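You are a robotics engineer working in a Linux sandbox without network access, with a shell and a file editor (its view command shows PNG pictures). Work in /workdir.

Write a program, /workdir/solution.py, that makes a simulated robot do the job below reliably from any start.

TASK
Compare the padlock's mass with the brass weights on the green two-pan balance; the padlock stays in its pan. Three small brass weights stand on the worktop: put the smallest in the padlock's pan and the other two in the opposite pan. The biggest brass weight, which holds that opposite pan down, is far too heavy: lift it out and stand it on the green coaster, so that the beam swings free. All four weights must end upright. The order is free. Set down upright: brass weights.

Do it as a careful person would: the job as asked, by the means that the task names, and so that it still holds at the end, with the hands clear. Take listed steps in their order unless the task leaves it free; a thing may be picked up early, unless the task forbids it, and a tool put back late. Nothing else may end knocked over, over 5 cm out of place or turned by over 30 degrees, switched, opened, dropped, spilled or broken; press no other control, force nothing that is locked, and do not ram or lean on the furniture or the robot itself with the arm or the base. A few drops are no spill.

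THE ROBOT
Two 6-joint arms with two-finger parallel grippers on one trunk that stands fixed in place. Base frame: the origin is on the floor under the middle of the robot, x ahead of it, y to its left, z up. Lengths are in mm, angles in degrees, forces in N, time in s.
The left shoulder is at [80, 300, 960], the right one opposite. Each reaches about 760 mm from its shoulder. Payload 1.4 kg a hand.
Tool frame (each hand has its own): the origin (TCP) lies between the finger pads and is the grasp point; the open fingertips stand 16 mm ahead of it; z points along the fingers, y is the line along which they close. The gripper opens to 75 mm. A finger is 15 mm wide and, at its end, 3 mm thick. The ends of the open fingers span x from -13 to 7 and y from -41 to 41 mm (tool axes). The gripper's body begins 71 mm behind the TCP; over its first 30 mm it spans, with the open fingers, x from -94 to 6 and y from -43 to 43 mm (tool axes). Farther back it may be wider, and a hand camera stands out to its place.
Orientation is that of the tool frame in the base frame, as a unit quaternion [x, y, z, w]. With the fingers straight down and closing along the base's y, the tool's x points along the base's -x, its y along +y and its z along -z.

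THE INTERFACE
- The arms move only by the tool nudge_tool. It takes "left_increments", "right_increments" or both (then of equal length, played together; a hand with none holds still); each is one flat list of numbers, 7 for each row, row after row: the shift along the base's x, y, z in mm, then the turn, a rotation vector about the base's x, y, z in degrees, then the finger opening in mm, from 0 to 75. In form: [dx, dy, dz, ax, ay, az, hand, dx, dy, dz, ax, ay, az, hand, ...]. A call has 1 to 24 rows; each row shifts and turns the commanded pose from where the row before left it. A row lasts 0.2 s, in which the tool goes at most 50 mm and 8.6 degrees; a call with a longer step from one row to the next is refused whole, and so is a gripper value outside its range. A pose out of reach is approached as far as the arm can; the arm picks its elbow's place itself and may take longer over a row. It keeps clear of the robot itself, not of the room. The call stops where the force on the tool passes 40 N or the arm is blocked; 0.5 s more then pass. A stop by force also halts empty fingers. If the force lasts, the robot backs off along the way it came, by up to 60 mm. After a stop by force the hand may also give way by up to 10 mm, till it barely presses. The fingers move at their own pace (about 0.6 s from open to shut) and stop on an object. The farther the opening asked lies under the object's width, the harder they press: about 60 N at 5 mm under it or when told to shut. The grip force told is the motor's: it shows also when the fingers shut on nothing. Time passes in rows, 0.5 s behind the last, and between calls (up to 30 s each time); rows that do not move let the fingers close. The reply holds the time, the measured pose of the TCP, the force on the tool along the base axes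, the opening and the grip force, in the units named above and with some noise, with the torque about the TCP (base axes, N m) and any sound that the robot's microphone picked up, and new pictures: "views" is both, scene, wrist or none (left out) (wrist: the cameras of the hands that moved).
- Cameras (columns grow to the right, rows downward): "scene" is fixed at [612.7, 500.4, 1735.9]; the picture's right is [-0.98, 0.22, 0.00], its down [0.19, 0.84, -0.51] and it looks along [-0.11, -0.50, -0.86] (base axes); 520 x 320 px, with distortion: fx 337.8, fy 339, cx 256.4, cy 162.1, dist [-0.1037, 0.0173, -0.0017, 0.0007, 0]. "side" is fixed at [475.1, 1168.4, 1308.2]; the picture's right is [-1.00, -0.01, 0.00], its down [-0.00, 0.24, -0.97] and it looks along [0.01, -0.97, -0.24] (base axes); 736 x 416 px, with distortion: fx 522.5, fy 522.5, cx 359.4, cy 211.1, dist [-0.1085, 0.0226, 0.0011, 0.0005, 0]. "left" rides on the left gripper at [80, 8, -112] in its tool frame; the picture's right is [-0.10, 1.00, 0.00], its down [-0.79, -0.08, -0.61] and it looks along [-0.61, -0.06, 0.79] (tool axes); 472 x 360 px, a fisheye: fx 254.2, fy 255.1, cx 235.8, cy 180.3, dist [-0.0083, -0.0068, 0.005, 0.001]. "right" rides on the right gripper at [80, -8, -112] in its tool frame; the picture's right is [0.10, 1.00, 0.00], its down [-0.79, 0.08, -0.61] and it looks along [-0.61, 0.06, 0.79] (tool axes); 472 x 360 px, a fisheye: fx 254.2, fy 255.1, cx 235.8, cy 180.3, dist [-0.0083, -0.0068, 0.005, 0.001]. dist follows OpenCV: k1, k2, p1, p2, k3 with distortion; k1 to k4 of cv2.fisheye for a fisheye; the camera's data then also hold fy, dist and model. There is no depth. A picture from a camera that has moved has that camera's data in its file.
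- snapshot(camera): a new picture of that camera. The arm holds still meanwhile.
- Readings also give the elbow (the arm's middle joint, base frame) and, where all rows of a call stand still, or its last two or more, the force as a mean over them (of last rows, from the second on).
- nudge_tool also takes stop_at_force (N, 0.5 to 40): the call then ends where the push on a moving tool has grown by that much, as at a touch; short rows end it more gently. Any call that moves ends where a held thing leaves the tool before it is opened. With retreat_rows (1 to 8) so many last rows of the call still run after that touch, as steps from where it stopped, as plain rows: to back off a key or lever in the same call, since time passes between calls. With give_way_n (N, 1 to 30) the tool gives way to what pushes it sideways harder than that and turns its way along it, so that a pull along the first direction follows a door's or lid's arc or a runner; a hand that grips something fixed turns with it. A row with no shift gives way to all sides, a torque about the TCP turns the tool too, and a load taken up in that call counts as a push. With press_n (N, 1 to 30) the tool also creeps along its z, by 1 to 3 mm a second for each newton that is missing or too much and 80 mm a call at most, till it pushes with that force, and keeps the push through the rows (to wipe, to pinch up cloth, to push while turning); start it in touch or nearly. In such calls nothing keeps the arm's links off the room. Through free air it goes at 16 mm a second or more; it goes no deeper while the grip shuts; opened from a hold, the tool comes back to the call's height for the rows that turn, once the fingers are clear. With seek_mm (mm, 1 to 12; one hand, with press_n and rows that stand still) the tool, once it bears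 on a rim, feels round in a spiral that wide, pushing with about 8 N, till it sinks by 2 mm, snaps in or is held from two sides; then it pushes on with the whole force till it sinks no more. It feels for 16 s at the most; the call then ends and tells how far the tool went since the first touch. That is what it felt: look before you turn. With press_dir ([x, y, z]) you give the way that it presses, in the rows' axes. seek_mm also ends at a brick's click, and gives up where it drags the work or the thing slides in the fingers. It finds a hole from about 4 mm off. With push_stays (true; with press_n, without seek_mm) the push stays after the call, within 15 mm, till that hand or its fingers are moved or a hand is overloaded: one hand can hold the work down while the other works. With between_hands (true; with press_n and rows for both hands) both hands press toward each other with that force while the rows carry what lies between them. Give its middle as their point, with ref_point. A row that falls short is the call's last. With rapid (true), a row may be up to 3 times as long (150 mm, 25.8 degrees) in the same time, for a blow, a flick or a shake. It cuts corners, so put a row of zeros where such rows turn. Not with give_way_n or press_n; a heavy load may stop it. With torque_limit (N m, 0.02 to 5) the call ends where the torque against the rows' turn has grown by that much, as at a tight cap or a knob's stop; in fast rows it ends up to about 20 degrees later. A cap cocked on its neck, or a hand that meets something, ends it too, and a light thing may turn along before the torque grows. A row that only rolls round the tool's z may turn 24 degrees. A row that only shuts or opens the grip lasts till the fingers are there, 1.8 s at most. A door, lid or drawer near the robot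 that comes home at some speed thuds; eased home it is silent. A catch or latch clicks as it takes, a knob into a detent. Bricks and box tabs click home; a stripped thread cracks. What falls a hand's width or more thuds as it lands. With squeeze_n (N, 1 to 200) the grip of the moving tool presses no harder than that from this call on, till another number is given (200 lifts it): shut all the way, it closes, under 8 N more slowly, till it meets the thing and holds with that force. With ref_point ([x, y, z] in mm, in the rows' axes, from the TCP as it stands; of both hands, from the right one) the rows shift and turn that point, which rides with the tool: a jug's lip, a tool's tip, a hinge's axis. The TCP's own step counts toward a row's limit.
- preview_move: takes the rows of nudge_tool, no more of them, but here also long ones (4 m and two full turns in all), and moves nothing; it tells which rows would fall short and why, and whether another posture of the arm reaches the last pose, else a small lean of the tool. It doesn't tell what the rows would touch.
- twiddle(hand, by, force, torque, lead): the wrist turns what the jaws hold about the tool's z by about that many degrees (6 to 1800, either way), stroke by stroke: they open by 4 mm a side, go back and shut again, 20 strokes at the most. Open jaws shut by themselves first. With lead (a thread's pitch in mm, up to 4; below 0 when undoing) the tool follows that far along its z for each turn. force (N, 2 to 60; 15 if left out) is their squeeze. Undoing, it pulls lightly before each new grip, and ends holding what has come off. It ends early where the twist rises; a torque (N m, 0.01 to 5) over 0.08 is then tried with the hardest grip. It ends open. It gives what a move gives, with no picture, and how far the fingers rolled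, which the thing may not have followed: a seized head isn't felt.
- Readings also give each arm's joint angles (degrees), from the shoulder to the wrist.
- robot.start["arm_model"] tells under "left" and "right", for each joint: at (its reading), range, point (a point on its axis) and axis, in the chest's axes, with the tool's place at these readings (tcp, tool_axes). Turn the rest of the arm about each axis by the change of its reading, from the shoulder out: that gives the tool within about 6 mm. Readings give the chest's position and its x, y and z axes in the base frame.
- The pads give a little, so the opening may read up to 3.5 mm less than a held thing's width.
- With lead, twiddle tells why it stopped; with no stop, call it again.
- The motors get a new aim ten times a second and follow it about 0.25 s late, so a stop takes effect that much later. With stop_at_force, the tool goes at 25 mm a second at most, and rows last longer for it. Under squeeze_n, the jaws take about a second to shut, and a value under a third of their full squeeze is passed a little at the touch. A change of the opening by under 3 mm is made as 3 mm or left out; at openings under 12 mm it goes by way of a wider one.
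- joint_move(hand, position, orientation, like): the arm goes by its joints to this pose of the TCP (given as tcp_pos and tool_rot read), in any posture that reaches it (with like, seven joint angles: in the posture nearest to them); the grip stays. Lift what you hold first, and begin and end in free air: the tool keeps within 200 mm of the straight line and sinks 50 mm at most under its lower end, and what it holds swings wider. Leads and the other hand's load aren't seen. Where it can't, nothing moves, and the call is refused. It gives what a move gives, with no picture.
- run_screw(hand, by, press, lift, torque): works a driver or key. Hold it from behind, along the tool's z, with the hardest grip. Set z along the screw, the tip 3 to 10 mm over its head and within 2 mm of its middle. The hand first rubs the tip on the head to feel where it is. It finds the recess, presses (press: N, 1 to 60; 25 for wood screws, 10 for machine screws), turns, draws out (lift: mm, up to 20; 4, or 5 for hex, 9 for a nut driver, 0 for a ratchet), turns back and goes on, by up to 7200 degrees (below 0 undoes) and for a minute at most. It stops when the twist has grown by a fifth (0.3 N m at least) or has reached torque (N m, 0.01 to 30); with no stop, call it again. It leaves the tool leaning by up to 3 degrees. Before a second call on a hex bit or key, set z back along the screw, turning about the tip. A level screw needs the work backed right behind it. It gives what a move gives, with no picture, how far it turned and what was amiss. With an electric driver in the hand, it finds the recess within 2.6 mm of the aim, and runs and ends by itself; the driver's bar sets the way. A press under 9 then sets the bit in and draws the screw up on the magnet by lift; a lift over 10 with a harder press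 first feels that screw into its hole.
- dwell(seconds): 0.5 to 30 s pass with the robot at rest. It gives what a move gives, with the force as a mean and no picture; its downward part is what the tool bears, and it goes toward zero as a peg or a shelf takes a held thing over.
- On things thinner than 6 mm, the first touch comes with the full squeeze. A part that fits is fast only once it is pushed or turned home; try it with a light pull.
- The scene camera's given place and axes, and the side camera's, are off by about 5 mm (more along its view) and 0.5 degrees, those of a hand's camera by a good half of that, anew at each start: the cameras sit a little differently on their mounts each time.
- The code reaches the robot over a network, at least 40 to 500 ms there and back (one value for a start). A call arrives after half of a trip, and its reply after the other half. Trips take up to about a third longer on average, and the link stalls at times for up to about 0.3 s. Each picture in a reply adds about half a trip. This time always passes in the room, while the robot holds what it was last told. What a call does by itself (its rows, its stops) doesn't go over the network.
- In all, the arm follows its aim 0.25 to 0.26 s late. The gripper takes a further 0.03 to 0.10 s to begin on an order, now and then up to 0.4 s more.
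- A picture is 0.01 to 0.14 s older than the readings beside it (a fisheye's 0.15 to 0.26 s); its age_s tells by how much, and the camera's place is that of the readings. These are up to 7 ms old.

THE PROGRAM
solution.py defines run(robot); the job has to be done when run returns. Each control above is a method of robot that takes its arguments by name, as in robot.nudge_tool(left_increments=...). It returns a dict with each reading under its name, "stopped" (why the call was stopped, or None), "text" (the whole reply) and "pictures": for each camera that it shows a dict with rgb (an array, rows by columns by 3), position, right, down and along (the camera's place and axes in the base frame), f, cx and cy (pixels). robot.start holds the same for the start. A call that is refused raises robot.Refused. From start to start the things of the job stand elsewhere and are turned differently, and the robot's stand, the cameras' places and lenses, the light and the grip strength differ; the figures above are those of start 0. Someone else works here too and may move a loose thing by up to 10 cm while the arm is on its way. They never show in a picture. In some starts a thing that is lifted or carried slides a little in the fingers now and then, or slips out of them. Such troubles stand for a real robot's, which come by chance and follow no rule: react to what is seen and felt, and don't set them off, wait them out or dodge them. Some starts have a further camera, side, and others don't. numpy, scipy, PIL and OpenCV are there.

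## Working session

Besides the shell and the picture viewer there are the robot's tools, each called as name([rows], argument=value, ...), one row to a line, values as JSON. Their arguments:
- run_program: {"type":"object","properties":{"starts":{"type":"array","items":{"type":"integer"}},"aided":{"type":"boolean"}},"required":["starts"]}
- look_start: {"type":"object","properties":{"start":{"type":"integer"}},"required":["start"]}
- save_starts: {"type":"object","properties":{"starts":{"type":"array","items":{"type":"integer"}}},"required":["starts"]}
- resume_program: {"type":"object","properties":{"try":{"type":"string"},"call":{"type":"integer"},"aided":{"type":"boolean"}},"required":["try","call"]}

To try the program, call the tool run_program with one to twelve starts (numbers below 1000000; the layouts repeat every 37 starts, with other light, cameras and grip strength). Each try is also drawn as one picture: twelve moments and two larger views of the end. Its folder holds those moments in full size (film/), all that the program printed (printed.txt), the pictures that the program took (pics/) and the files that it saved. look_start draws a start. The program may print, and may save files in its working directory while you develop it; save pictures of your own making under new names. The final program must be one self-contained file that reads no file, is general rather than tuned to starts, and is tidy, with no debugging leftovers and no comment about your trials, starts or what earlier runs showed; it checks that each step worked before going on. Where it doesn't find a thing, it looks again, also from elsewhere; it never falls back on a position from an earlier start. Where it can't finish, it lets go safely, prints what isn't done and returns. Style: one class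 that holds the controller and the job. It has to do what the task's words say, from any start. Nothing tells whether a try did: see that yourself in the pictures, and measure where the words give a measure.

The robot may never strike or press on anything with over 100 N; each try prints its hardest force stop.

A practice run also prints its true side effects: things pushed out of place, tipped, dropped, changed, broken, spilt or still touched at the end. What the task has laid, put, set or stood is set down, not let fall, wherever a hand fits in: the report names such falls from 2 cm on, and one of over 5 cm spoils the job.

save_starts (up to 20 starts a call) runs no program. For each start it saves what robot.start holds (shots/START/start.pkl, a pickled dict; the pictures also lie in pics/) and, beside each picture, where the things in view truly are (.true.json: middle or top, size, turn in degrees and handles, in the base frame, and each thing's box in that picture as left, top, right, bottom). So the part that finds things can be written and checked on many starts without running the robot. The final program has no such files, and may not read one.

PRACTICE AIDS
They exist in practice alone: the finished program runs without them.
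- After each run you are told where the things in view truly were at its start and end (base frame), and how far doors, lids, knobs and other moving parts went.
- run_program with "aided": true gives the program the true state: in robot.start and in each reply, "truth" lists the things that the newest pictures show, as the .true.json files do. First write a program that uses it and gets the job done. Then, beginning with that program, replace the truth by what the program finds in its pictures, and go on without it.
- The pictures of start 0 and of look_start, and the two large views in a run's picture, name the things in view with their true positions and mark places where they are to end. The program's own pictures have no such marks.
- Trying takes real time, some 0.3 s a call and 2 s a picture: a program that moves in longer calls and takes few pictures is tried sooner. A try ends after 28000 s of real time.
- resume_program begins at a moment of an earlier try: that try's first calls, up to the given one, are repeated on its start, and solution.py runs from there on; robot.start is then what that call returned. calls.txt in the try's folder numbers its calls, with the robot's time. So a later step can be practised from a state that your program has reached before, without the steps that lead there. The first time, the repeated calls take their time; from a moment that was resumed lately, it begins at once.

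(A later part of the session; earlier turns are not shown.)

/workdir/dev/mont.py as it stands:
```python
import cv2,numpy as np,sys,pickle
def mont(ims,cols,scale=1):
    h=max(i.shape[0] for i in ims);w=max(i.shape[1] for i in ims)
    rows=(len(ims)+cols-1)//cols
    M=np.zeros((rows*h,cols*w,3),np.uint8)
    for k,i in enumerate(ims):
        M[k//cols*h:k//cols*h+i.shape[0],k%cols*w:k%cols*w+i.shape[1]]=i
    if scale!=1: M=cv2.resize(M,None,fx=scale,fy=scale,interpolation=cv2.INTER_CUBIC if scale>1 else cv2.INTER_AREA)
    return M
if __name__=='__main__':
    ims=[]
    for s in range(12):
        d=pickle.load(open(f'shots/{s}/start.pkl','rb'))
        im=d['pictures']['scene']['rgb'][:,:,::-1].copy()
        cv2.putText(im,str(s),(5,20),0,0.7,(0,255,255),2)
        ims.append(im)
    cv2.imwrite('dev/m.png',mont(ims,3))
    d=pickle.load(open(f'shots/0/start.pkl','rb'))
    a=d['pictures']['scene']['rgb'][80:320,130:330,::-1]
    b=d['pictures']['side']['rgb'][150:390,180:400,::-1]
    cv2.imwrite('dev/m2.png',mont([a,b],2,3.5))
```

View /workdir/dev/m.png

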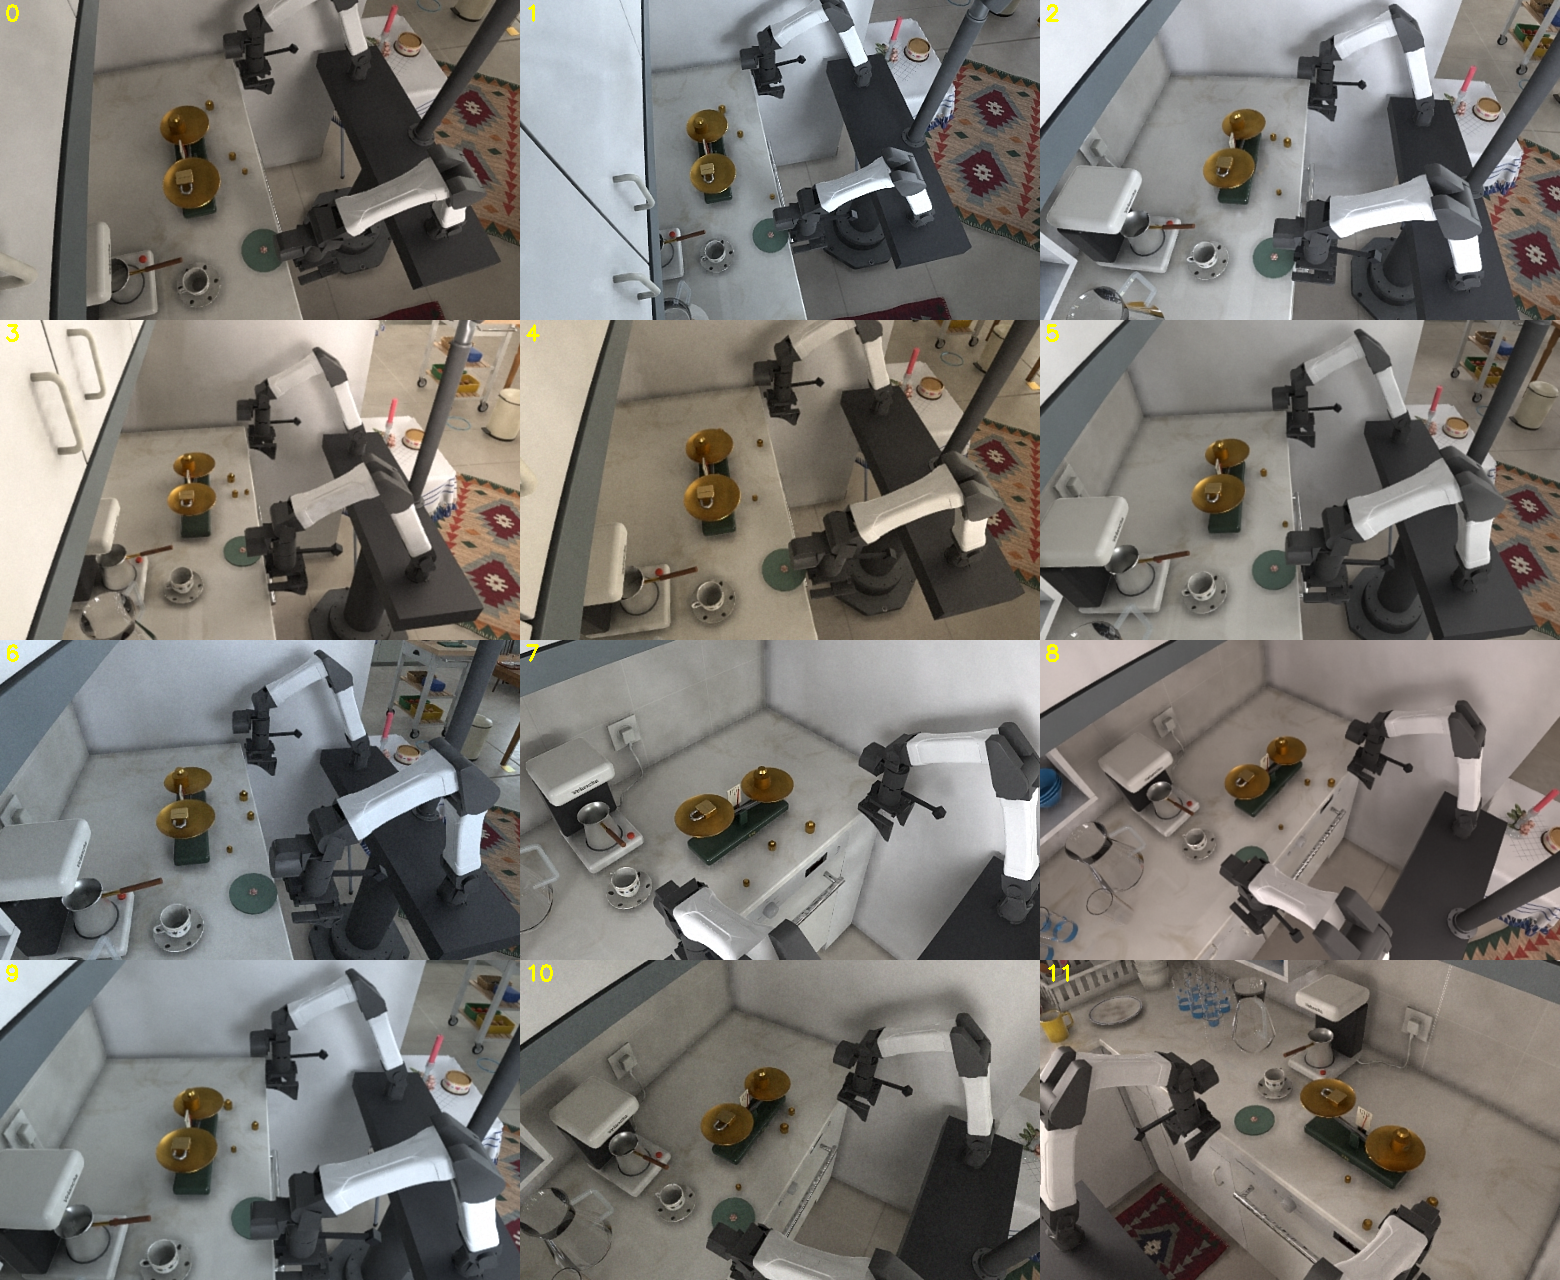

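View /workdir/dev/m2.png

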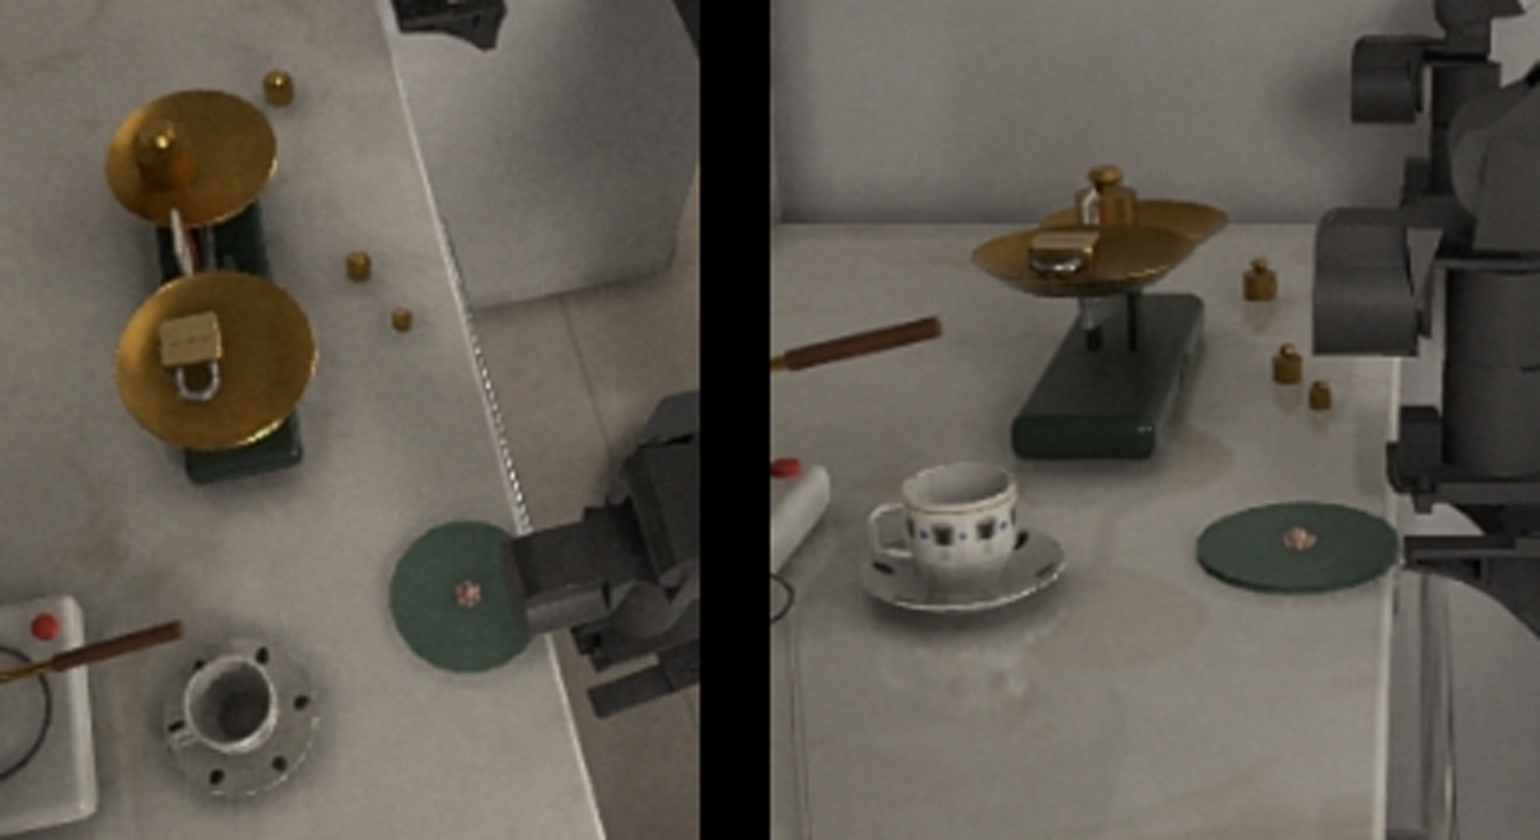

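```bash
cd /workdir; cat > dev/kin.py <<'E'
import numpy as np,pickle
from scipy.spatial.transform import Rotation as Rot
from scipy.optimize import least_squares
def Rv(v): return Rot.from_rotvec(v).as_matrix()
def tool_R(tilt,az):
    t,a=np.radians([tilt,az])
    return Rv([0,0,a])@Rv([0,-t,0])@np.diag([-1.,1,-1])
class Arm:
    def __init__(s,st,h):
        m=st['arm_model'][h]; s.idx=[0,1,3,4,5,6]
        s.at=np.array(m['at'])[s.idx]; s.rng=np.array(m['range'])[s.idx]
        c=np.array(st['chest position'])
        s.p=np.array(m['point'])[s.idx]+c; s.a=np.array(m['axis'])[s.idx]; s.a/=np.linalg.norm(s.a,axis=1)[:,None]
        s.tcp=np.array(m['tcp'])+c; s.R=np.array(m['tool_axes']).T
    def fk(s,q,full=False):
        R=np.eye(3);t=np.zeros(3);P=[];A=[]
        for i in range(6):
            P.append(R@s.p[i]+t);A.append(R@s.a[i])
            r=Rv(s.a[i]*np.radians(q[i]-s.at[i]))
            t=t+R@(s.p[i]-r@s.p[i]);R=R@r
        if full: return R@s.tcp+t,R@s.R,np.array(P),np.array(A)
        return R@s.tcp+t,R@s.R
    def ik(s,p,R,q0=None):
        def f(q):
            a,b=s.fk(q); return np.r_[a-p,200*Rot.from_matrix(b@R.T).as_rotvec()]
        r=least_squares(f,s.at if q0 is None else q0,bounds=(s.rng[:,0],s.rng[:,1]))
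        return r.x,np.linalg.norm(r.fun)
if __name__=='__main__':
    st=pickle.load(open('shots/0/start.pkl','rb'))
    A={h:Arm(st,h) for h in('left','right')}
    for h,p in [('right',[700,-99,1010]),('right',[700,-149,1010]),('right',[660,-99,1025]),('right',[660,-99,995]),('right',[660,-149,1025]),('left',[660,99,995]),('left',[660,49,995]),('left',[660,49,1025]),('right',[660,49,995]),('right',[690,-229,920]),('left',[564,-119,915]),('right',[592,21,915]),('left',[612,25,915]),('left',[588,188,935]),('right',[540,0,935]),('right',[520,-300,915])]:
        b=A[h].p[0];az=np.degrees(np.arctan2(p[1]-b[1],p[0]-b[0]))
        out=[]
        for t in range(0,95,5):
            q,e=A[h].ik(np.array(p,float),tool_R(t,az))
            if e<1: out.append((t,q.round()))
        print(h,p,round(az),'min tilt',out[0],out[1],'max',out[-1])
E
python3 dev/kin.py
```

```text
right [700, -99, 1010] 17 min tilt (60, array([17., 57., 33., 31., 90., -0.])) (65, array([17., 49., 50., 16., 90., -0.])) max (90, array([ 17.,  43.,  85., -37.,  90.,  -0.]))
right [700, -149, 1010] 13 min tilt (55, array([13., 64., 14., 47., 90., -0.])) (60, array([13., 50., 45., 25., 90., -0.])) max (90, array([ 13.,  40.,  89., -39.,  90.,  -0.]))
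right [660, -99, 1025] 19 min tilt (55, array([19., 48., 41., 36., 90., -0.])) (60, array([19., 42., 56., 22., 90., -0.])) max (90, array([ 19.,  34.,  96., -40.,  90.,  -0.]))
right [660, -99, 995] 19 min tilt (50, array([19., 54., 34., 42., 90., -0.])) (55, array([19., 46., 52., 27., 90., -0.])) max (90, array([ 19.,  37.,  99., -45.,  90.,  -0.]))
right [660, -149, 1025] 14 min tilt (50, array([14., 52., 31., 47., 90., -0.])) (55, array([14., 43., 51., 31., 90., -0.])) max (90, array([ 14.,  31., 101., -42.,  90.,  -0.]))
left [660, 99, 995] -19 min tilt (50, array([19., 54., 34., 42., 90., -0.])) (55, array([19., 46., 52., 27., 90., -0.])) max (90, array([ 19.,  37.,  99., -45.,  90.,   0.]))
left [660, 49, 995] -23 min tilt (55, array([23., 53., 39., 33., 90., -0.])) (60, array([23., 47., 54., 19., 90.,  0.])) max (90, array([ 23.,  40.,  93., -43.,  90.,   0.]))
left [660, 49, 1025] -23 min tilt (55, array([23., 62., 14., 49., 90., -0.])) (60, array([23., 48., 45., 27., 90.,  0.])) max (90, array([ 23.,  37.,  90., -38.,  90.,   0.]))
right [660, 49, 995] 30 min tilt (65, array([30., 59., 36., 20., 90., -0.])) (70, array([30., 53., 51.,  6., 90., -0.])) max (90, array([ 30.,  49.,  76., -36.,  90.,  -0.]))
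right [690, -229, 920] 6 min tilt (45, array([ 6., 58., 41., 36., 90., -0.])) (50, array([ 6., 51., 56., 23., 90., -0.])) max (90, array([  6.,  47., 101., -58.,  90.,  -0.]))
left [564, -119, 915] -40 min tilt (50, array([40., 59., 42., 28., 90., -0.])) (55, array([40., 54., 56., 15., 90.,  0.])) max (90, array([ 40.,  51.,  94., -55.,  90.,   0.]))
right [592, 21, 915] 31 min tilt (40, array([31., 61., 33., 46., 90., -0.])) (45, array([31., 53., 52., 30., 90., -0.])) max (90, array([ 31.,  46., 105., -61.,  90.,  -0.]))
left [612, 25, 915] -26 min tilt (40, array([26., 59., 38., 43., 90., -0.])) (45, array([26., 51., 55., 29., 90., -0.])) max (90, array([ 26.,  45., 107., -62.,  90.,   0.]))
left [588, 188, 935] -12 min tilt (25, array([12., 53., 38., 63., 90., -0.])) (30, array([12., 45., 55., 50., 90., -0.])) max (90, array([ 12.,  31., 128., -69.,  90.,   0.]))
right [540, 0, 935] 32 min tilt (30, array([32., 56., 35., 59., 90., -0.])) (35, array([32., 47., 53., 45., 90., -0.])) max (90, array([ 32.,  35., 121., -66.,  90.,  -0.]))
right [520, -300, 915] 0 min tilt (5, array([ 0., 54., 39., 81., 90., -0.])) (10, array([ 0., 46., 54., 70., 90., -0.])) max (90, array([  0.,  26., 148., -84.,  90.,  -0.]))
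```

```bash
cd /workdir; cat > dev/base.py <<'E'
import numpy as np, pickle, cv2
from scipy.spatial.transform import Rotation as Rot
def Rv(v): return Rot.from_rotvec(v).as_matrix()
def tool_R(tilt,az):
    t,a=np.radians([tilt,az])
    return Rv([0,0,a])@Rv([0,-t,0])@np.diag([-1.,1,-1])
class B:
    def __init__(s,robot):
        s.r=robot; s.last=robot.start; s.log=[('start',robot.start,None)]
        s.cmd={h:s.pose(h) for h in('left','right')}; s.w={'left':75,'right':75}
    def pose(s,h): return np.array(s.last[h+'_tcp_pos']),Rot.from_quat(s.last[h+'_tool_rot']).as_matrix()
    def truth(s,name):
        for t in s.r.start['truth']['things'] if isinstance(s.r.start['truth'],dict) else s.r.start['truth']:
            if t['name']==name and 'centre' in t: return np.array(t['centre'])
    def az(s,h,p): return np.degrees(np.arctan2(p[1]-(300 if h=='left' else -300),p[0]-60))
    def move(s,h,p=None,R=None,w=None,step=30,hold=0,tag='',**k):
        p0,R0=s.cmd[h]; p=p0 if p is None else np.array(p,float); R=R0 if R is None else R
        if w is not None: s.w[h]=w
        rv=np.degrees(Rot.from_matrix(R@R0.T).as_rotvec())
        n=int(max(1,np.ceil(np.linalg.norm(p-p0)/step),np.ceil(np.linalg.norm(rv)/6)))
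        rows=[[*(p-p0)/n,*rv/n,s.w[h]]]*n+[[0]*6+[s.w[h]]]*hold
        while rows:
            s.last=s.r.nudge_tool(**{h+'_increments':[float(v) for r in rows[:24] for v in r]},**k); rows=rows[24:]
            if s.last['stopped']: break
        s.cmd[h]=(p,R)
        q,Q=s.pose(h)
        print(tag,h,'t',s.last['t'],'cmd',p.round(1),'err',(q-p).round(1),np.degrees(Rot.from_matrix(Q@R.T).as_rotvec()).round(1),'F',s.last[h+'_force'],'w',s.last[h+'_width'],s.last[h+'_finger_force'],s.last['stopped'])
        s.log.append((tag,s.last,(h,p,R)))
        return s.last
    def snap(s,c,tag=''):
        r=s.r.snapshot(camera=c); s.log.append((tag,r,None)); return r
    def save(s): pickle.dump(s.log,open('log.pkl','wb'))
E
cat > dev/e1.py <<'E'
def run(robot):
    b=B(robot)
    try:
        print(type(robot.start['truth']))
        h='right'
        b.move(h,[380,-300,1050])
        b.move(h,[480,-300,1080],tool_R(20,0),hold=3,views='both',tag='high20')
        print(b.last['text'])
        r=b.snap(h,'again'); print(r.keys()); print(r['text'])
        p=b.truth('100 g brass weight'); az=b.az(h,p); u=np.array([np.cos(np.radians(az)),np.sin(np.radians(az)),0])
        b.move(h,p-60*u+[0,0,100],tool_R(30,az),hold=3,views='wrist',tag='a')
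        b.move(h,p-40*u+[0,0,60],tool_R(45,az),hold=3,views='both',tag='b')
        b.move(h,w=40,hold=3,views='wrist',tag='w40')
        b.move(h,w=20,hold=3,views='wrist',tag='w20')
        b.move(h,w=0,hold=3,views='wrist',tag='w0')
        b.move(h,p-20*u+[0,0,35],tool_R(45,az),w=50,step=10,hold=3,views='both',tag='c')
        b.snap('side')
        b.move(h,p-10*u+[0,0,22],tool_R(45,az),step=10,hold=3,views='wrist',tag='d')
        b.move(h,p-60*u+[0,0,140],tool_R(45,az),hold=3,tag='up')
        p=b.truth('500 g brass weight'); az=b.az(h,p); u=np.array([np.cos(np.radians(az)),np.sin(np.radians(az)),0])
        b.move(h,p-120*u+[0,0,110],tool_R(50,az),w=75,hold=3,views='wrist',tag='e')
        b.move(h,p-60*u+[0,0,70],tool_R(60,az),hold=3,views='wrist',tag='f')
        b.move(h,p-35*u+[0,0,40],tool_R(63,az),hold=3,step=10,views='both',tag='g')
        b.snap('side')
    finally: b.save()
E
cat dev/base.py dev/e1.py > solution.py
```

```text
(no output)
```

run_program(starts=[0], aided=true)

```text
start 0: the program ran to its end; ended at 24 s after 16 calls; force stops 0; side effects: none; picture: runs/003_start0/film.png
truly, at the start (base frame, mm): 20 g brass weight middle [541.0, 33.0, 909.0], turned -29.0 degrees; left balance pan top [680.0, 99.0, 1012.0], turned -90.0 degrees; 100 g brass weight middle [602.0, -222.0, 915.0], turned -81.0 degrees; right balance pan top [680.0, -99.0, 980.0], turned -90.0 degrees; 50 g brass weight middle [566.0, -22.0, 912.0], turned -48.0 degrees; 500 g brass weight middle [700.0, -99.0, 1006.0], turned 0.0 degrees; green coaster middle [541.0, 260.0, 902.0], turned 16.0 degrees; dishwasher start button middle [508.0, -212.0, 783.0], slid to -0.0 (shut 0.0, open 2.0); dishwasher power button middle [508.0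, 126.0, 783.0], slid to -0.0 (shut 0.0, open 2.0); dishwasher program dial middle [499.0, 67.0, 789.0], turned to 0.0 degrees (shut 0.0, open 240.0); black patterned coffee saucer middle [713.0, 310.0, 908.0], turned 0.0 degrees; black patterned coffee cup middle [720.0, 313.0, 931.0], turned 19.0 degrees; right balance pan middle [680.0, -99.0, 982.0], turned to -9.0 degrees (shut -12.0, open 12.0); left balance pan middle [680.0, 99.0, 1013.0], turned to -9.0 degrees (shut -12.0, open 12.0); padlock middle [695.0, 96.0, 1019.0], turned 0.0 degrees; two-pan balance middle [680.0, 0.0, 967.0], turned -90.0 degrees
truly, at the end (base frame, mm): 20 g brass weight middle [541.0, 33.0, 909.0], turned -29.0 degrees; left balance pan top [680.0, 99.0, 1012.0], turned -90.0 degrees; 100 g brass weight middle [602.0, -222.0, 915.0], turned -81.0 degrees; right balance pan top [680.0, -99.0, 980.0], turned -90.0 degrees; 50 g brass weight middle [566.0, -22.0, 912.0], turned -48.0 degrees; 500 g brass weight middle [670.0, -104.0, 1006.0], turned 0.0 degrees; green coaster middle [541.0, 260.0, 902.0], turned 16.0 degrees; right balance pan middle [680.0, -99.0, 982.0], turned to -9.0 degrees (shut -12.0, open 12.0); balance beam middle [680.0, 0.0, 965.0], turned to 9.0 degrees (shut -9.0, open 9.0); two-pan balance middle [680.0, 0.0, 967.0], turned -90.0 degrees; padlock middle [695.0, 96.0, 1019.0], turned 0.0 degrees; left balance pan middle [680.0, 99.0, 1013.0], turned to -9.0 degrees (shut -12.0, open 12.0); dishwasher power button middle [508.0, 126.0, 783.0], slid to -0.0 (shut 0.0, open 2.0); dishwasher program dial middle [499.0, 67.0, 789.0], turned to 0.0 degrees (shut 0.0, open 240.0); dishwasher start button middle [508.0, -212.0, 783.0], slid to -0.0 (shut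 0.0, open 2.0); black patterned coffee saucer middle [713.0, 310.0, 908.0], turned 0.0 degrees
truly, parts that move: dishwasher start button slides from 0 (shut) to 2 (open) mm: -0 at the start, -0 to -0 on the way, -0 at the end; dishwasher power button slides from 0 (shut) to 2 (open) mm: -0 at the start, -0 to -0 on the way, -0 at the end; dishwasher program dial turns from 0 (shut) to 240 (open) degrees: 0 at the start, 0 to 0 on the way, 0 at the end; right balance pan turns from -12 (shut) to 12 (open) degrees: -9 at the start, -9 to -9 on the way, -9 at the end; left balance pan turns from -12 (shut) to 12 (open) degrees: -9 at the start, -9 to -9 on the way, -9 at the end; balance beam turns from -9 (shut) to 9 (open) degrees: 9 at the start, 9 to 9 on the way, 9 at the end
<class 'list'>
 right t 1.6 cmd [ 380. -300. 1050.] err [  2.2  -0.2 -41.1] [ 0.   1.  -0.1] F [-0.6, -0.9, -1.8] w 75.0 0.1 None
high20 right t 3.6 cmd [ 480. -300. 1080.] err [  0.5   0.7 -33.3] [ 0.3 -0.  -0.2] F [-4.2, -1.1, -4.0] w 75.0 0.1 None
t: 3.6
left_tcp_pos: [396.6, 299.3, 884.7]
left_tool_rot: [0.002, 1.0, -0.005, -0.001]
left_force: [0.5, -0.6, -0.3]
left_mean force: [-0.16, 0.13, -0.21]
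left_torque: [-0.01, 0.04, -0.01]
left_width: 75.0
left_finger_force: 0.0
left_joint angles: [-0.2, 26.8, 0.0, 93.2, 60.1, 89.4, -0.4]
left_elbow: [199.0, 300.2, 1196.2]
right_tcp_pos: [480.5, -299.3, 1046.7]
right_tool_rot: [0.002, 0.985, 0.002, 0.174]
right_force: [-4.2, -1.1, -4.0]
right_mean force: [-8.14, -0.89, -4.6]
right_torque: [0.05, 0.05, -0.03]
right_width: 75.0
right_finger_force: 0.1
right_joint angles: [0.0, 28.6, 0.0, 52.8, 78.6, 89.8, 0.3]
right_elbow: [207.1, -299.9, 1192.2]
right joints allow a turn about the tool's z of: [120.0, -120.0]
chest position: [0.1, -0.1, 959.9]
chest axes: [[1.0, 0.0, 0.0], [0.0, 1.0, 0.0], [0.0, 0.0, 1.0]]
dict_keys(['stopped', 'text', 'taken', 'truth', 'pictures'])
taken
a right t 5.7 cmd [ 542.6 -230.5 1015. ] err [  2.6  -2.4 -29.4] [ 0.2 -0.9 -0.3] F [-1.1, -0.1, 2.0] w 75.0 0.0 None
b right t 7.5 cmd [ 562.4 -227.7  975. ] err [  5.4  -1.2 -37.5] [ 0.   0.5 -0.2] F [4.9, 1.2, 0.0] w 75.0 0.1 None
w40 right t 9.1 cmd [ 562.4 -227.7  975. ] err [  3.   -1.  -40.2] [-0.3  0.4 -0.4] F [3.4, 1.3, -0.4] w 40.0 0.1 None
w20 right t 10.7 cmd [ 562.4 -227.7  975. ] err [  3.   -1.  -40.2] [ 0.1  0.5 -0.2] F [0.9, -0.5, -1.0] w 20.0 0.1 None
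w0 right t 12.3 cmd [ 562.4 -227.7  975. ] err [  3.3  -0.6 -39.8] [-0.1  0.3 -0.3] F [3.2, 0.6, 0.7] w 0.0 46.2 None
c right t 14.3 cmd [ 582.2 -224.8  950. ] err [ -0.9  -0.7 -33.3] [-0.1  0.4 -0.2] F [-5.0, -1.1, -0.5] w 50.0 0.2 None
d right t 16.1 cmd [ 592.1 -223.4  937. ] err [  0.5  -0.8 -22.8] [ 0.1 -0.6 -0.2] F [-7.3, -0.6, 1.7] w 50.0 0.1 None
up right t 18.3 cmd [ 542.6 -230.5 1055. ] err [  3.2  -1.5 -41.7] [-0.1  0.6 -0.3] F [0.5, 0.4, -3.1] w 50.0 0.0 None
e right t 20.5 cmd [ 585.5 -135.  1116. ] err [  2.5  -2.7 -30.3] [ 0.4 -0.8 -0.3] F [-5.6, -2.5, -3.2] w 75.0 0.1 None
f right t 22.3 cmd [ 642.8 -117.  1076. ] err [  2.3  -2.4 -26.1] [ 0.3 -0.7 -0.2] F [0.1, -0.2, 2.5] w 75.0 0.0 None
g right t 24.3 cmd [ 666.6 -109.5 1046. ] err [  2.4  -1.2 -28.6] [ 0.2 -0.7 -0.4] F [-0.3, 0.0, 1.0] w 75.0 0.1 None
```

```bash
cd /workdir; ls runs/003_start0 runs/003_start0/pics runs/003_start0/film; cat runs/003_start0/calls.txt | cut -c1-200
```

```text
runs/003_start0:
calls.txt
film
film.png
log.pkl
pics
printed.txt
solution.py

runs/003_start0/film:
00_0s.png
01_4s.png
02_4s.png
03_7s.png
04_7s.png
05_14s.png
06_14s.png
07_20s.png
08_20s.png
09_24s.png
10_24s.png
11_24s.png

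runs/003_start0/pics:
000_left.json
000_left.png
000_right.json
000_right.png
000_scene.json
000_scene.png
000_side.json
000_side.png
002_right.json
002_right.png
002_scene.json
002_scene.png
003_right.json
003_right.png
004_right.json
004_right.png
005_right.json
005_right.png
005_scene.json
005_scene.png
006_right.json
006_right.png
007_right.json
007_right.png
008_right.json
008_right.png
009_right.json
009_right.png
009_scene.json
009_scene.png
010_side.json
010_side.png
011_right.json
011_right.png
013_right.json
013_right.png
015_right.json
015_right.png
016_right.json
016_right.png
016_scene.json
016_scene.png
017_side.json
017_side.png
1 1.6 s nudge_tool
2 3.6 s nudge_tool
3 3.7 s snapshot
4 5.7 s nudge_tool
5 7.5 s nudge_tool
6 9.1 s nudge_tool
7 10.7 s nudge_tool
8 12.3 s nudge_tool
9 14.3 s nudge_tool
10 14.5 s snapshot
11 16.1 s nudge_tool
12 18.3 s nudge_tool
13 20.5 s nudge_tool
14 22.3 s nudge_tool
15 24.3 s nudge_tool
16 24.4 s snapshot
```

View /workdir/runs/003_start0/film.png

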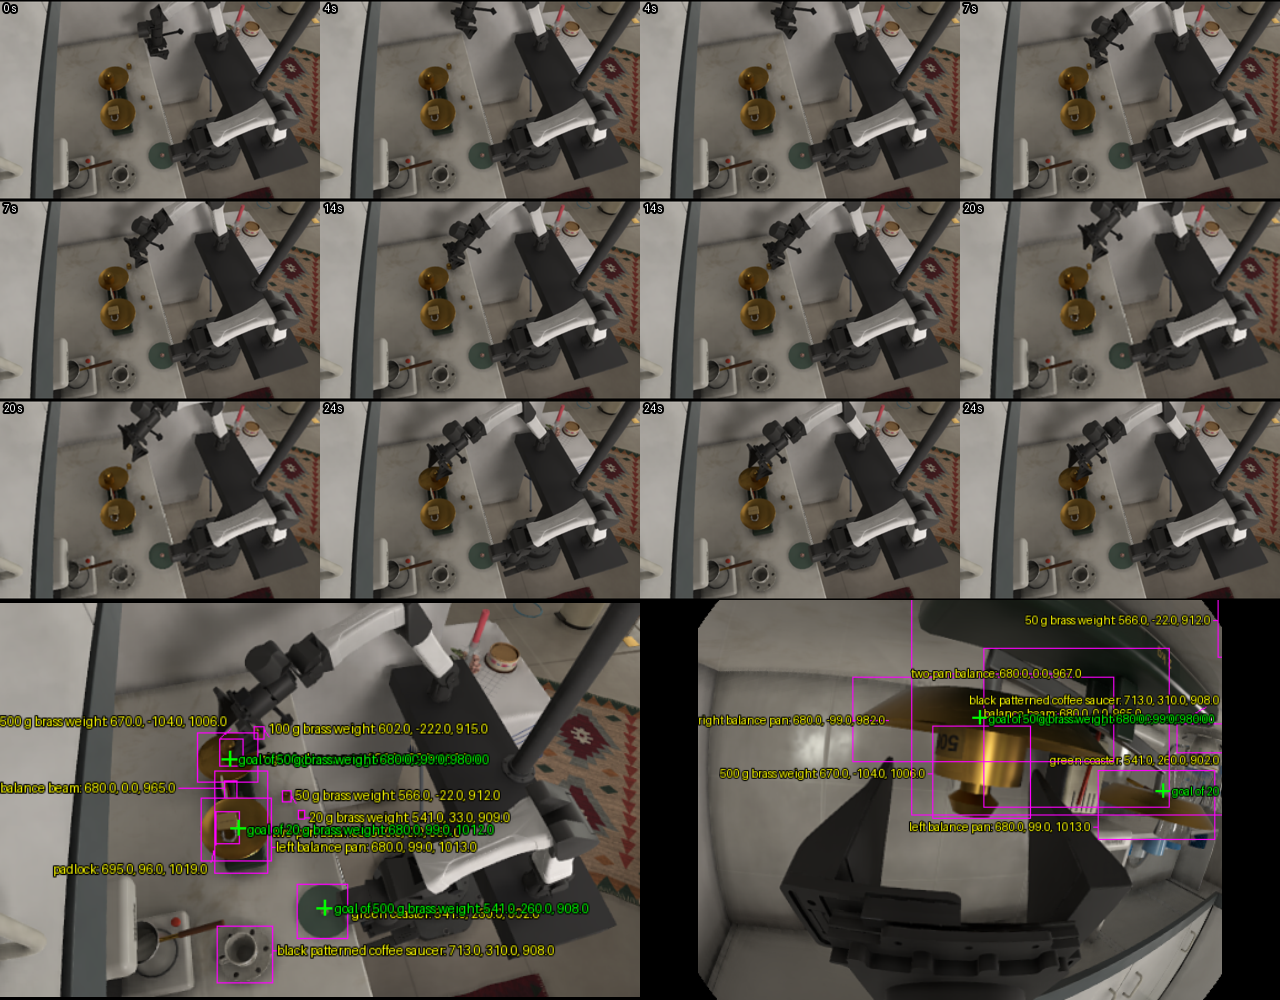

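```bash
cd /workdir; cat > dev/show.py <<'E'
import sys,glob,cv2,os
sys.path.insert(0,'/workdir/dev')
from mont import mont
run=glob.glob(f'/workdir/runs/{sys.argv[1]}*')[0]
cols=int(sys.argv[2]);sc=float(sys.argv[3])
fs=[]
for a in sys.argv[4:]: fs+=sorted(glob.glob(f'{run}/pics/{a}*.png'))
ims=[]
for f in fs:
    im=cv2.imread(f)
    if 'left' in f or 'right' in f: im=im[::-1,::-1].copy()
    cv2.putText(im,os.path.basename(f)[:-4],(5,15),0,0.5,(0,255,255),1); ims.append(im)
cv2.imwrite('/workdir/dev/m.png',mont(ims,cols,sc))
E
python3 dev/show.py 003 3 1 002_r 004_r 005_r 006_r 007_r 008_r 009_r 011_r 013_r 015_r 016_r
python3 -c "
import pickle
L=pickle.load(open('runs/003_start0/log.pkl','rb'))
for tag,r,c in L:
    print(tag,[(t['centre']) for t in r.get('truth',[]) if t['name'].startswith('500')])
print(L[5][1]['truth'])
"
```

```text
start [[700.0, -99.0, 1006.0]]
 [[700.0, -99.0, 1006.0]]
high20 [[700.0, -99.0, 1006.0]]
again [[700.0, -99.0, 1006.0]]
a [[700.0, -99.0, 1006.0]]
b [[700.0, -99.0, 1006.0]]
w40 [[700.0, -99.0, 1006.0]]
w20 [[700.0, -99.0, 1006.0]]
w0 [[700.0, -99.0, 1006.0]]
c [[700.0, -99.0, 1006.0]]
 [[700.0, -99.0, 1006.0]]
d [[700.0, -99.0, 1006.0]]
up [[700.0, -99.0, 1006.0]]
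e [[700.0, -99.0, 1006.0]]
f [[670.0, -104.0, 1006.0]]
g [[670.0, -104.0, 1006.0]]
 [[670.0, -104.0, 1006.0]]
[{'name': '20 g brass weight', 'centre': [541.0, 33.0, 909.0], 'size': [15.0, 15.0, 18.0], 'yaw': -29.0, 'tilt': 0, 'foot_top_z': [900.0, 918.0]}, {'name': 'left balance pan', 'top': [680.0, 99.0, 1012.0], 'size': [80.0, 80.0], 'yaw': -90.0}, {'name': '100 g brass weight', 'centre': [602.0, -222.0, 915.0], 'size': [26.0, 26.0, 30.0], 'yaw': -81.0, 'tilt': 0, 'foot_top_z': [900.0, 930.0]}, {'name': 'right balance pan', 'top': [680.0, -99.0, 980.0], 'size': [80.0, 80.0], 'yaw': -90.0}, {'name': '50 g brass weight', 'centre': [566.0, -22.0, 912.0], 'size': [21.0, 21.0, 24.0], 'yaw': -48.0, 'tilt': 0, 'foot_top_z': [900.0, 924.0]}, {'name': '500 g brass weight', 'centre': [700.0, -99.0, 1006.0], 'size': [45.0, 45.0, 52.0], 'yaw': 0.0, 'tilt': 0, 'foot_top_z': [980.0, 1032.0]}, {'name': 'green coaster', 'centre': [541.0, 260.0, 902.0], 'size': [110.0, 110.0, 5.0], 'yaw': 16.0, 'tilt': 0, 'foot_top_z': [900.0, 905.0]}, {'name': 'dishwasher start button', 'centre': [508.0, -212.0, 783.0], 'handles': [[506.0, -212.0, 783.0]], 'moves': 'slides', 'axis': [1.0, 0.0, 0.0], 'now': -0.0, 'shut_open': [0.0, 2.0]}, {'name': 'right balance pan', 'centre': [680.0, -99.0, 982.0], 'moves': 'turns', 'axis': [1.0, 0.0, 0.0], 'pivot': [680.0, -99.0, 949.0], 'now': -9.0, 'shut_open': [-12.0, 12.0]}, {'name': 'dishwasher power button', 'centre': [508.0, 126.0, 783.0], 'handles': [[506.0, 126.0, 783.0]], 'moves': 'slides', 'axis': [1.0, 0.0, 0.0], 'now': -0.0, 'shut_open': [0.0, 2.0]}, {'name': 'two-pan balance', 'centre': [680.0, 0.0, 967.0], 'size': [280.0, 90.0, 135.0], 'yaw': -90.0, 'tilt': 0, 'foot_top_z': [900.0, 1035.0]}, {'name': 'balance beam', 'centre': [680.0, 0.0, 965.0], 'moves':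 'turns', 'axis': [1.0, 0.0, 0.0], 'pivot': [680.0, 0.0, 965.0], 'now': 9.0, 'shut_open': [-9.0, 9.0]}, {'name': 'dishwasher program dial', 'centre': [499.0, 67.0, 789.0], 'handles': [[496.0, 67.0, 789.0]], 'moves': 'turns', 'axis': [1.0, 0.0, 0.0], 'pivot': [510.0, 67.0, 789.0], 'now': 0.0, 'shut_open': [0.0, 240.0]}, {'name': 'black patterned coffee saucer', 'centre': [713.0, 310.0, 908.0], 'size': [99.0, 101.0, 16.0], 'yaw': 0.0, 'tilt': 0, 'foot_top_z': [900.0, 916.0]}, {'name': 'black patterned coffee cup', 'centre': [720.0, 313.0, 931.0], 'size': [74.0, 57.0, 52.0], 'yaw': 19.0, 'tilt': 0, 'foot_top_z': [905.0, 957.0]}, {'name': 'padlock', 'centre': [695.0, 96.0, 1019.0], 'size': [40.0, 62.0, 15.0], 'yaw': 0.0, 'tilt': 0, 'foot_top_z': [1012.0, 1027.0]}]
```

View /workdir/dev/m.png

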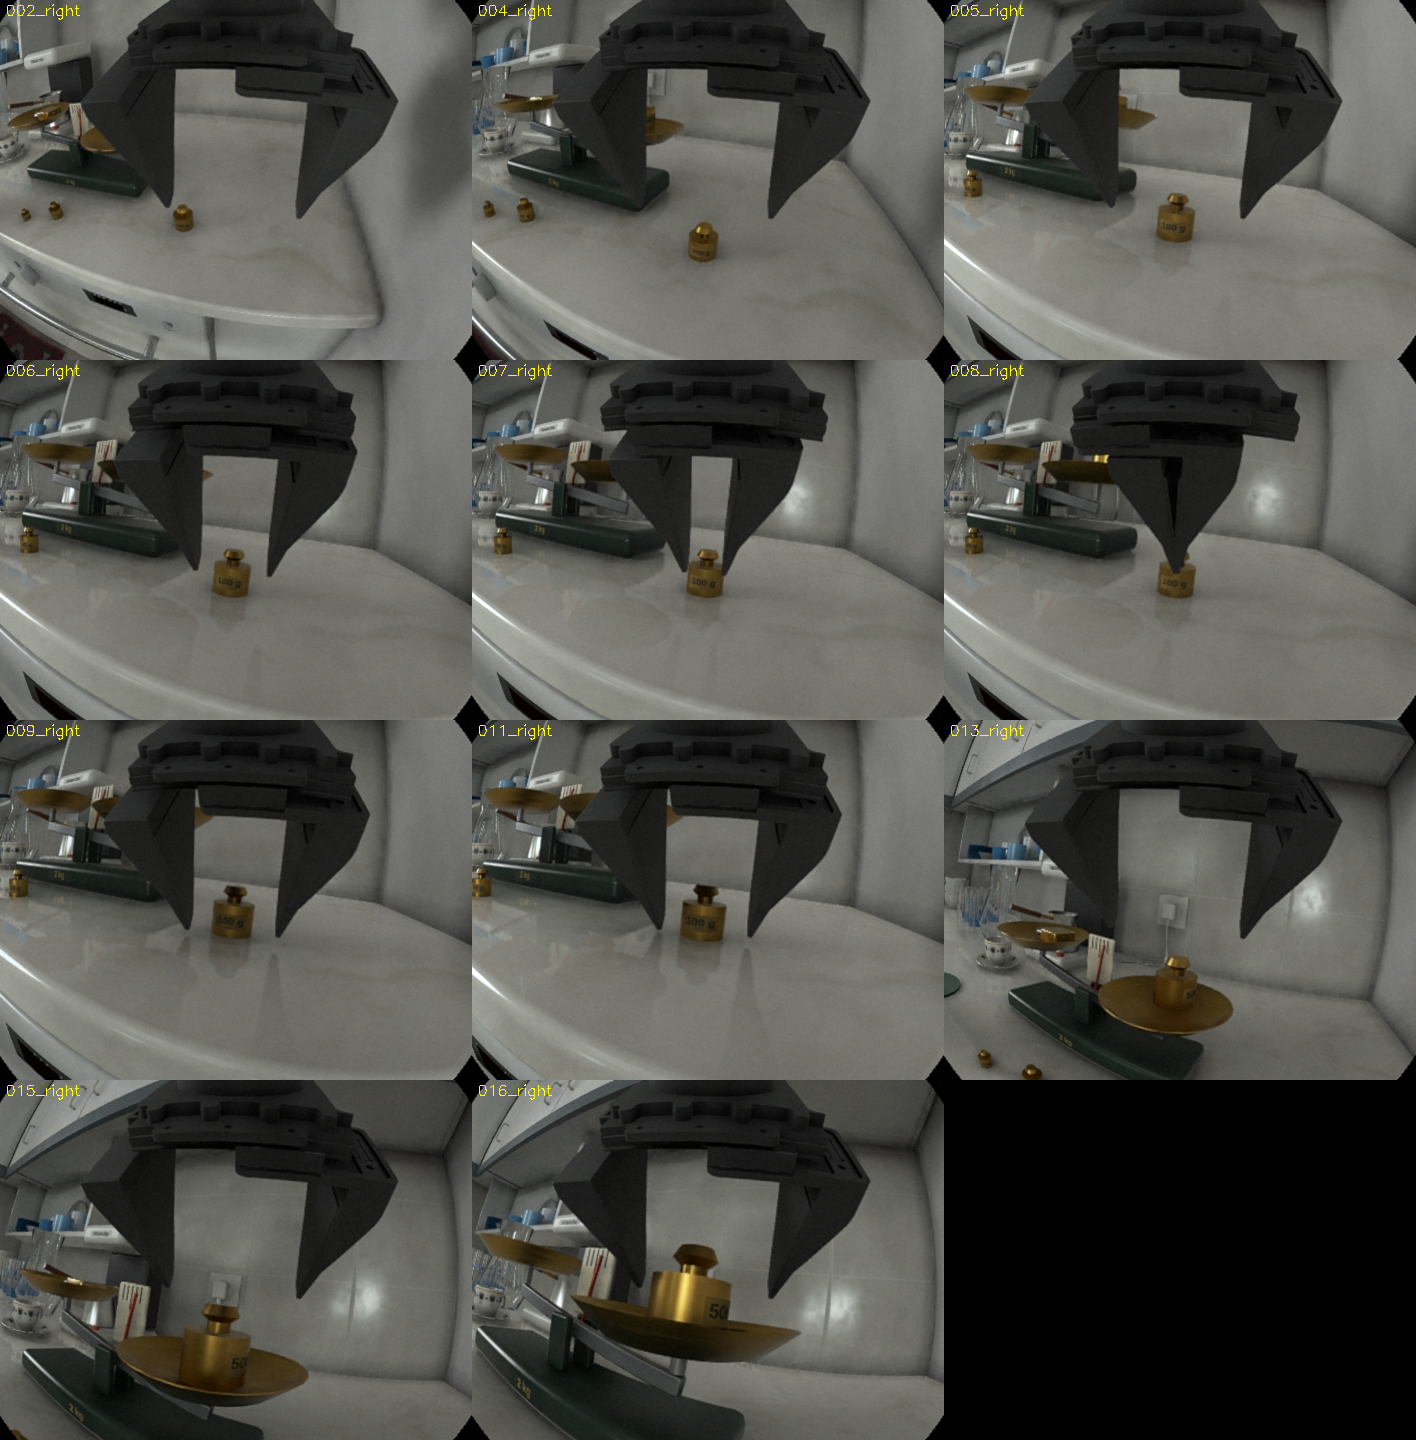

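```bash
cd /workdir; python3 - <<'E'
import cv2,sys,numpy as np
sys.path.insert(0,'dev')
from mont import mont
def crop(f,x,y,w,h,s):
    im=cv2.imread('runs/003_start0/pics/'+f+'.png')[::-1,::-1]
    c=im[y:y+h,x:x+w].astype(np.float32)/255
    return cv2.resize((np.clip(c*1.4,0,1)**0.8*255).astype(np.uint8),None,fx=s,fy=s,interpolation=cv2.INTER_CUBIC)
cv2.imwrite('dev/m.png',mont([crop('016_right',90,150,250,150,3),crop('011_right',170,150,125,90,6),crop('015_right',105,200,215,150,3.5),crop('013_right',40,190,260,170,2.9)],2))
E
```

```text
(no output)
```

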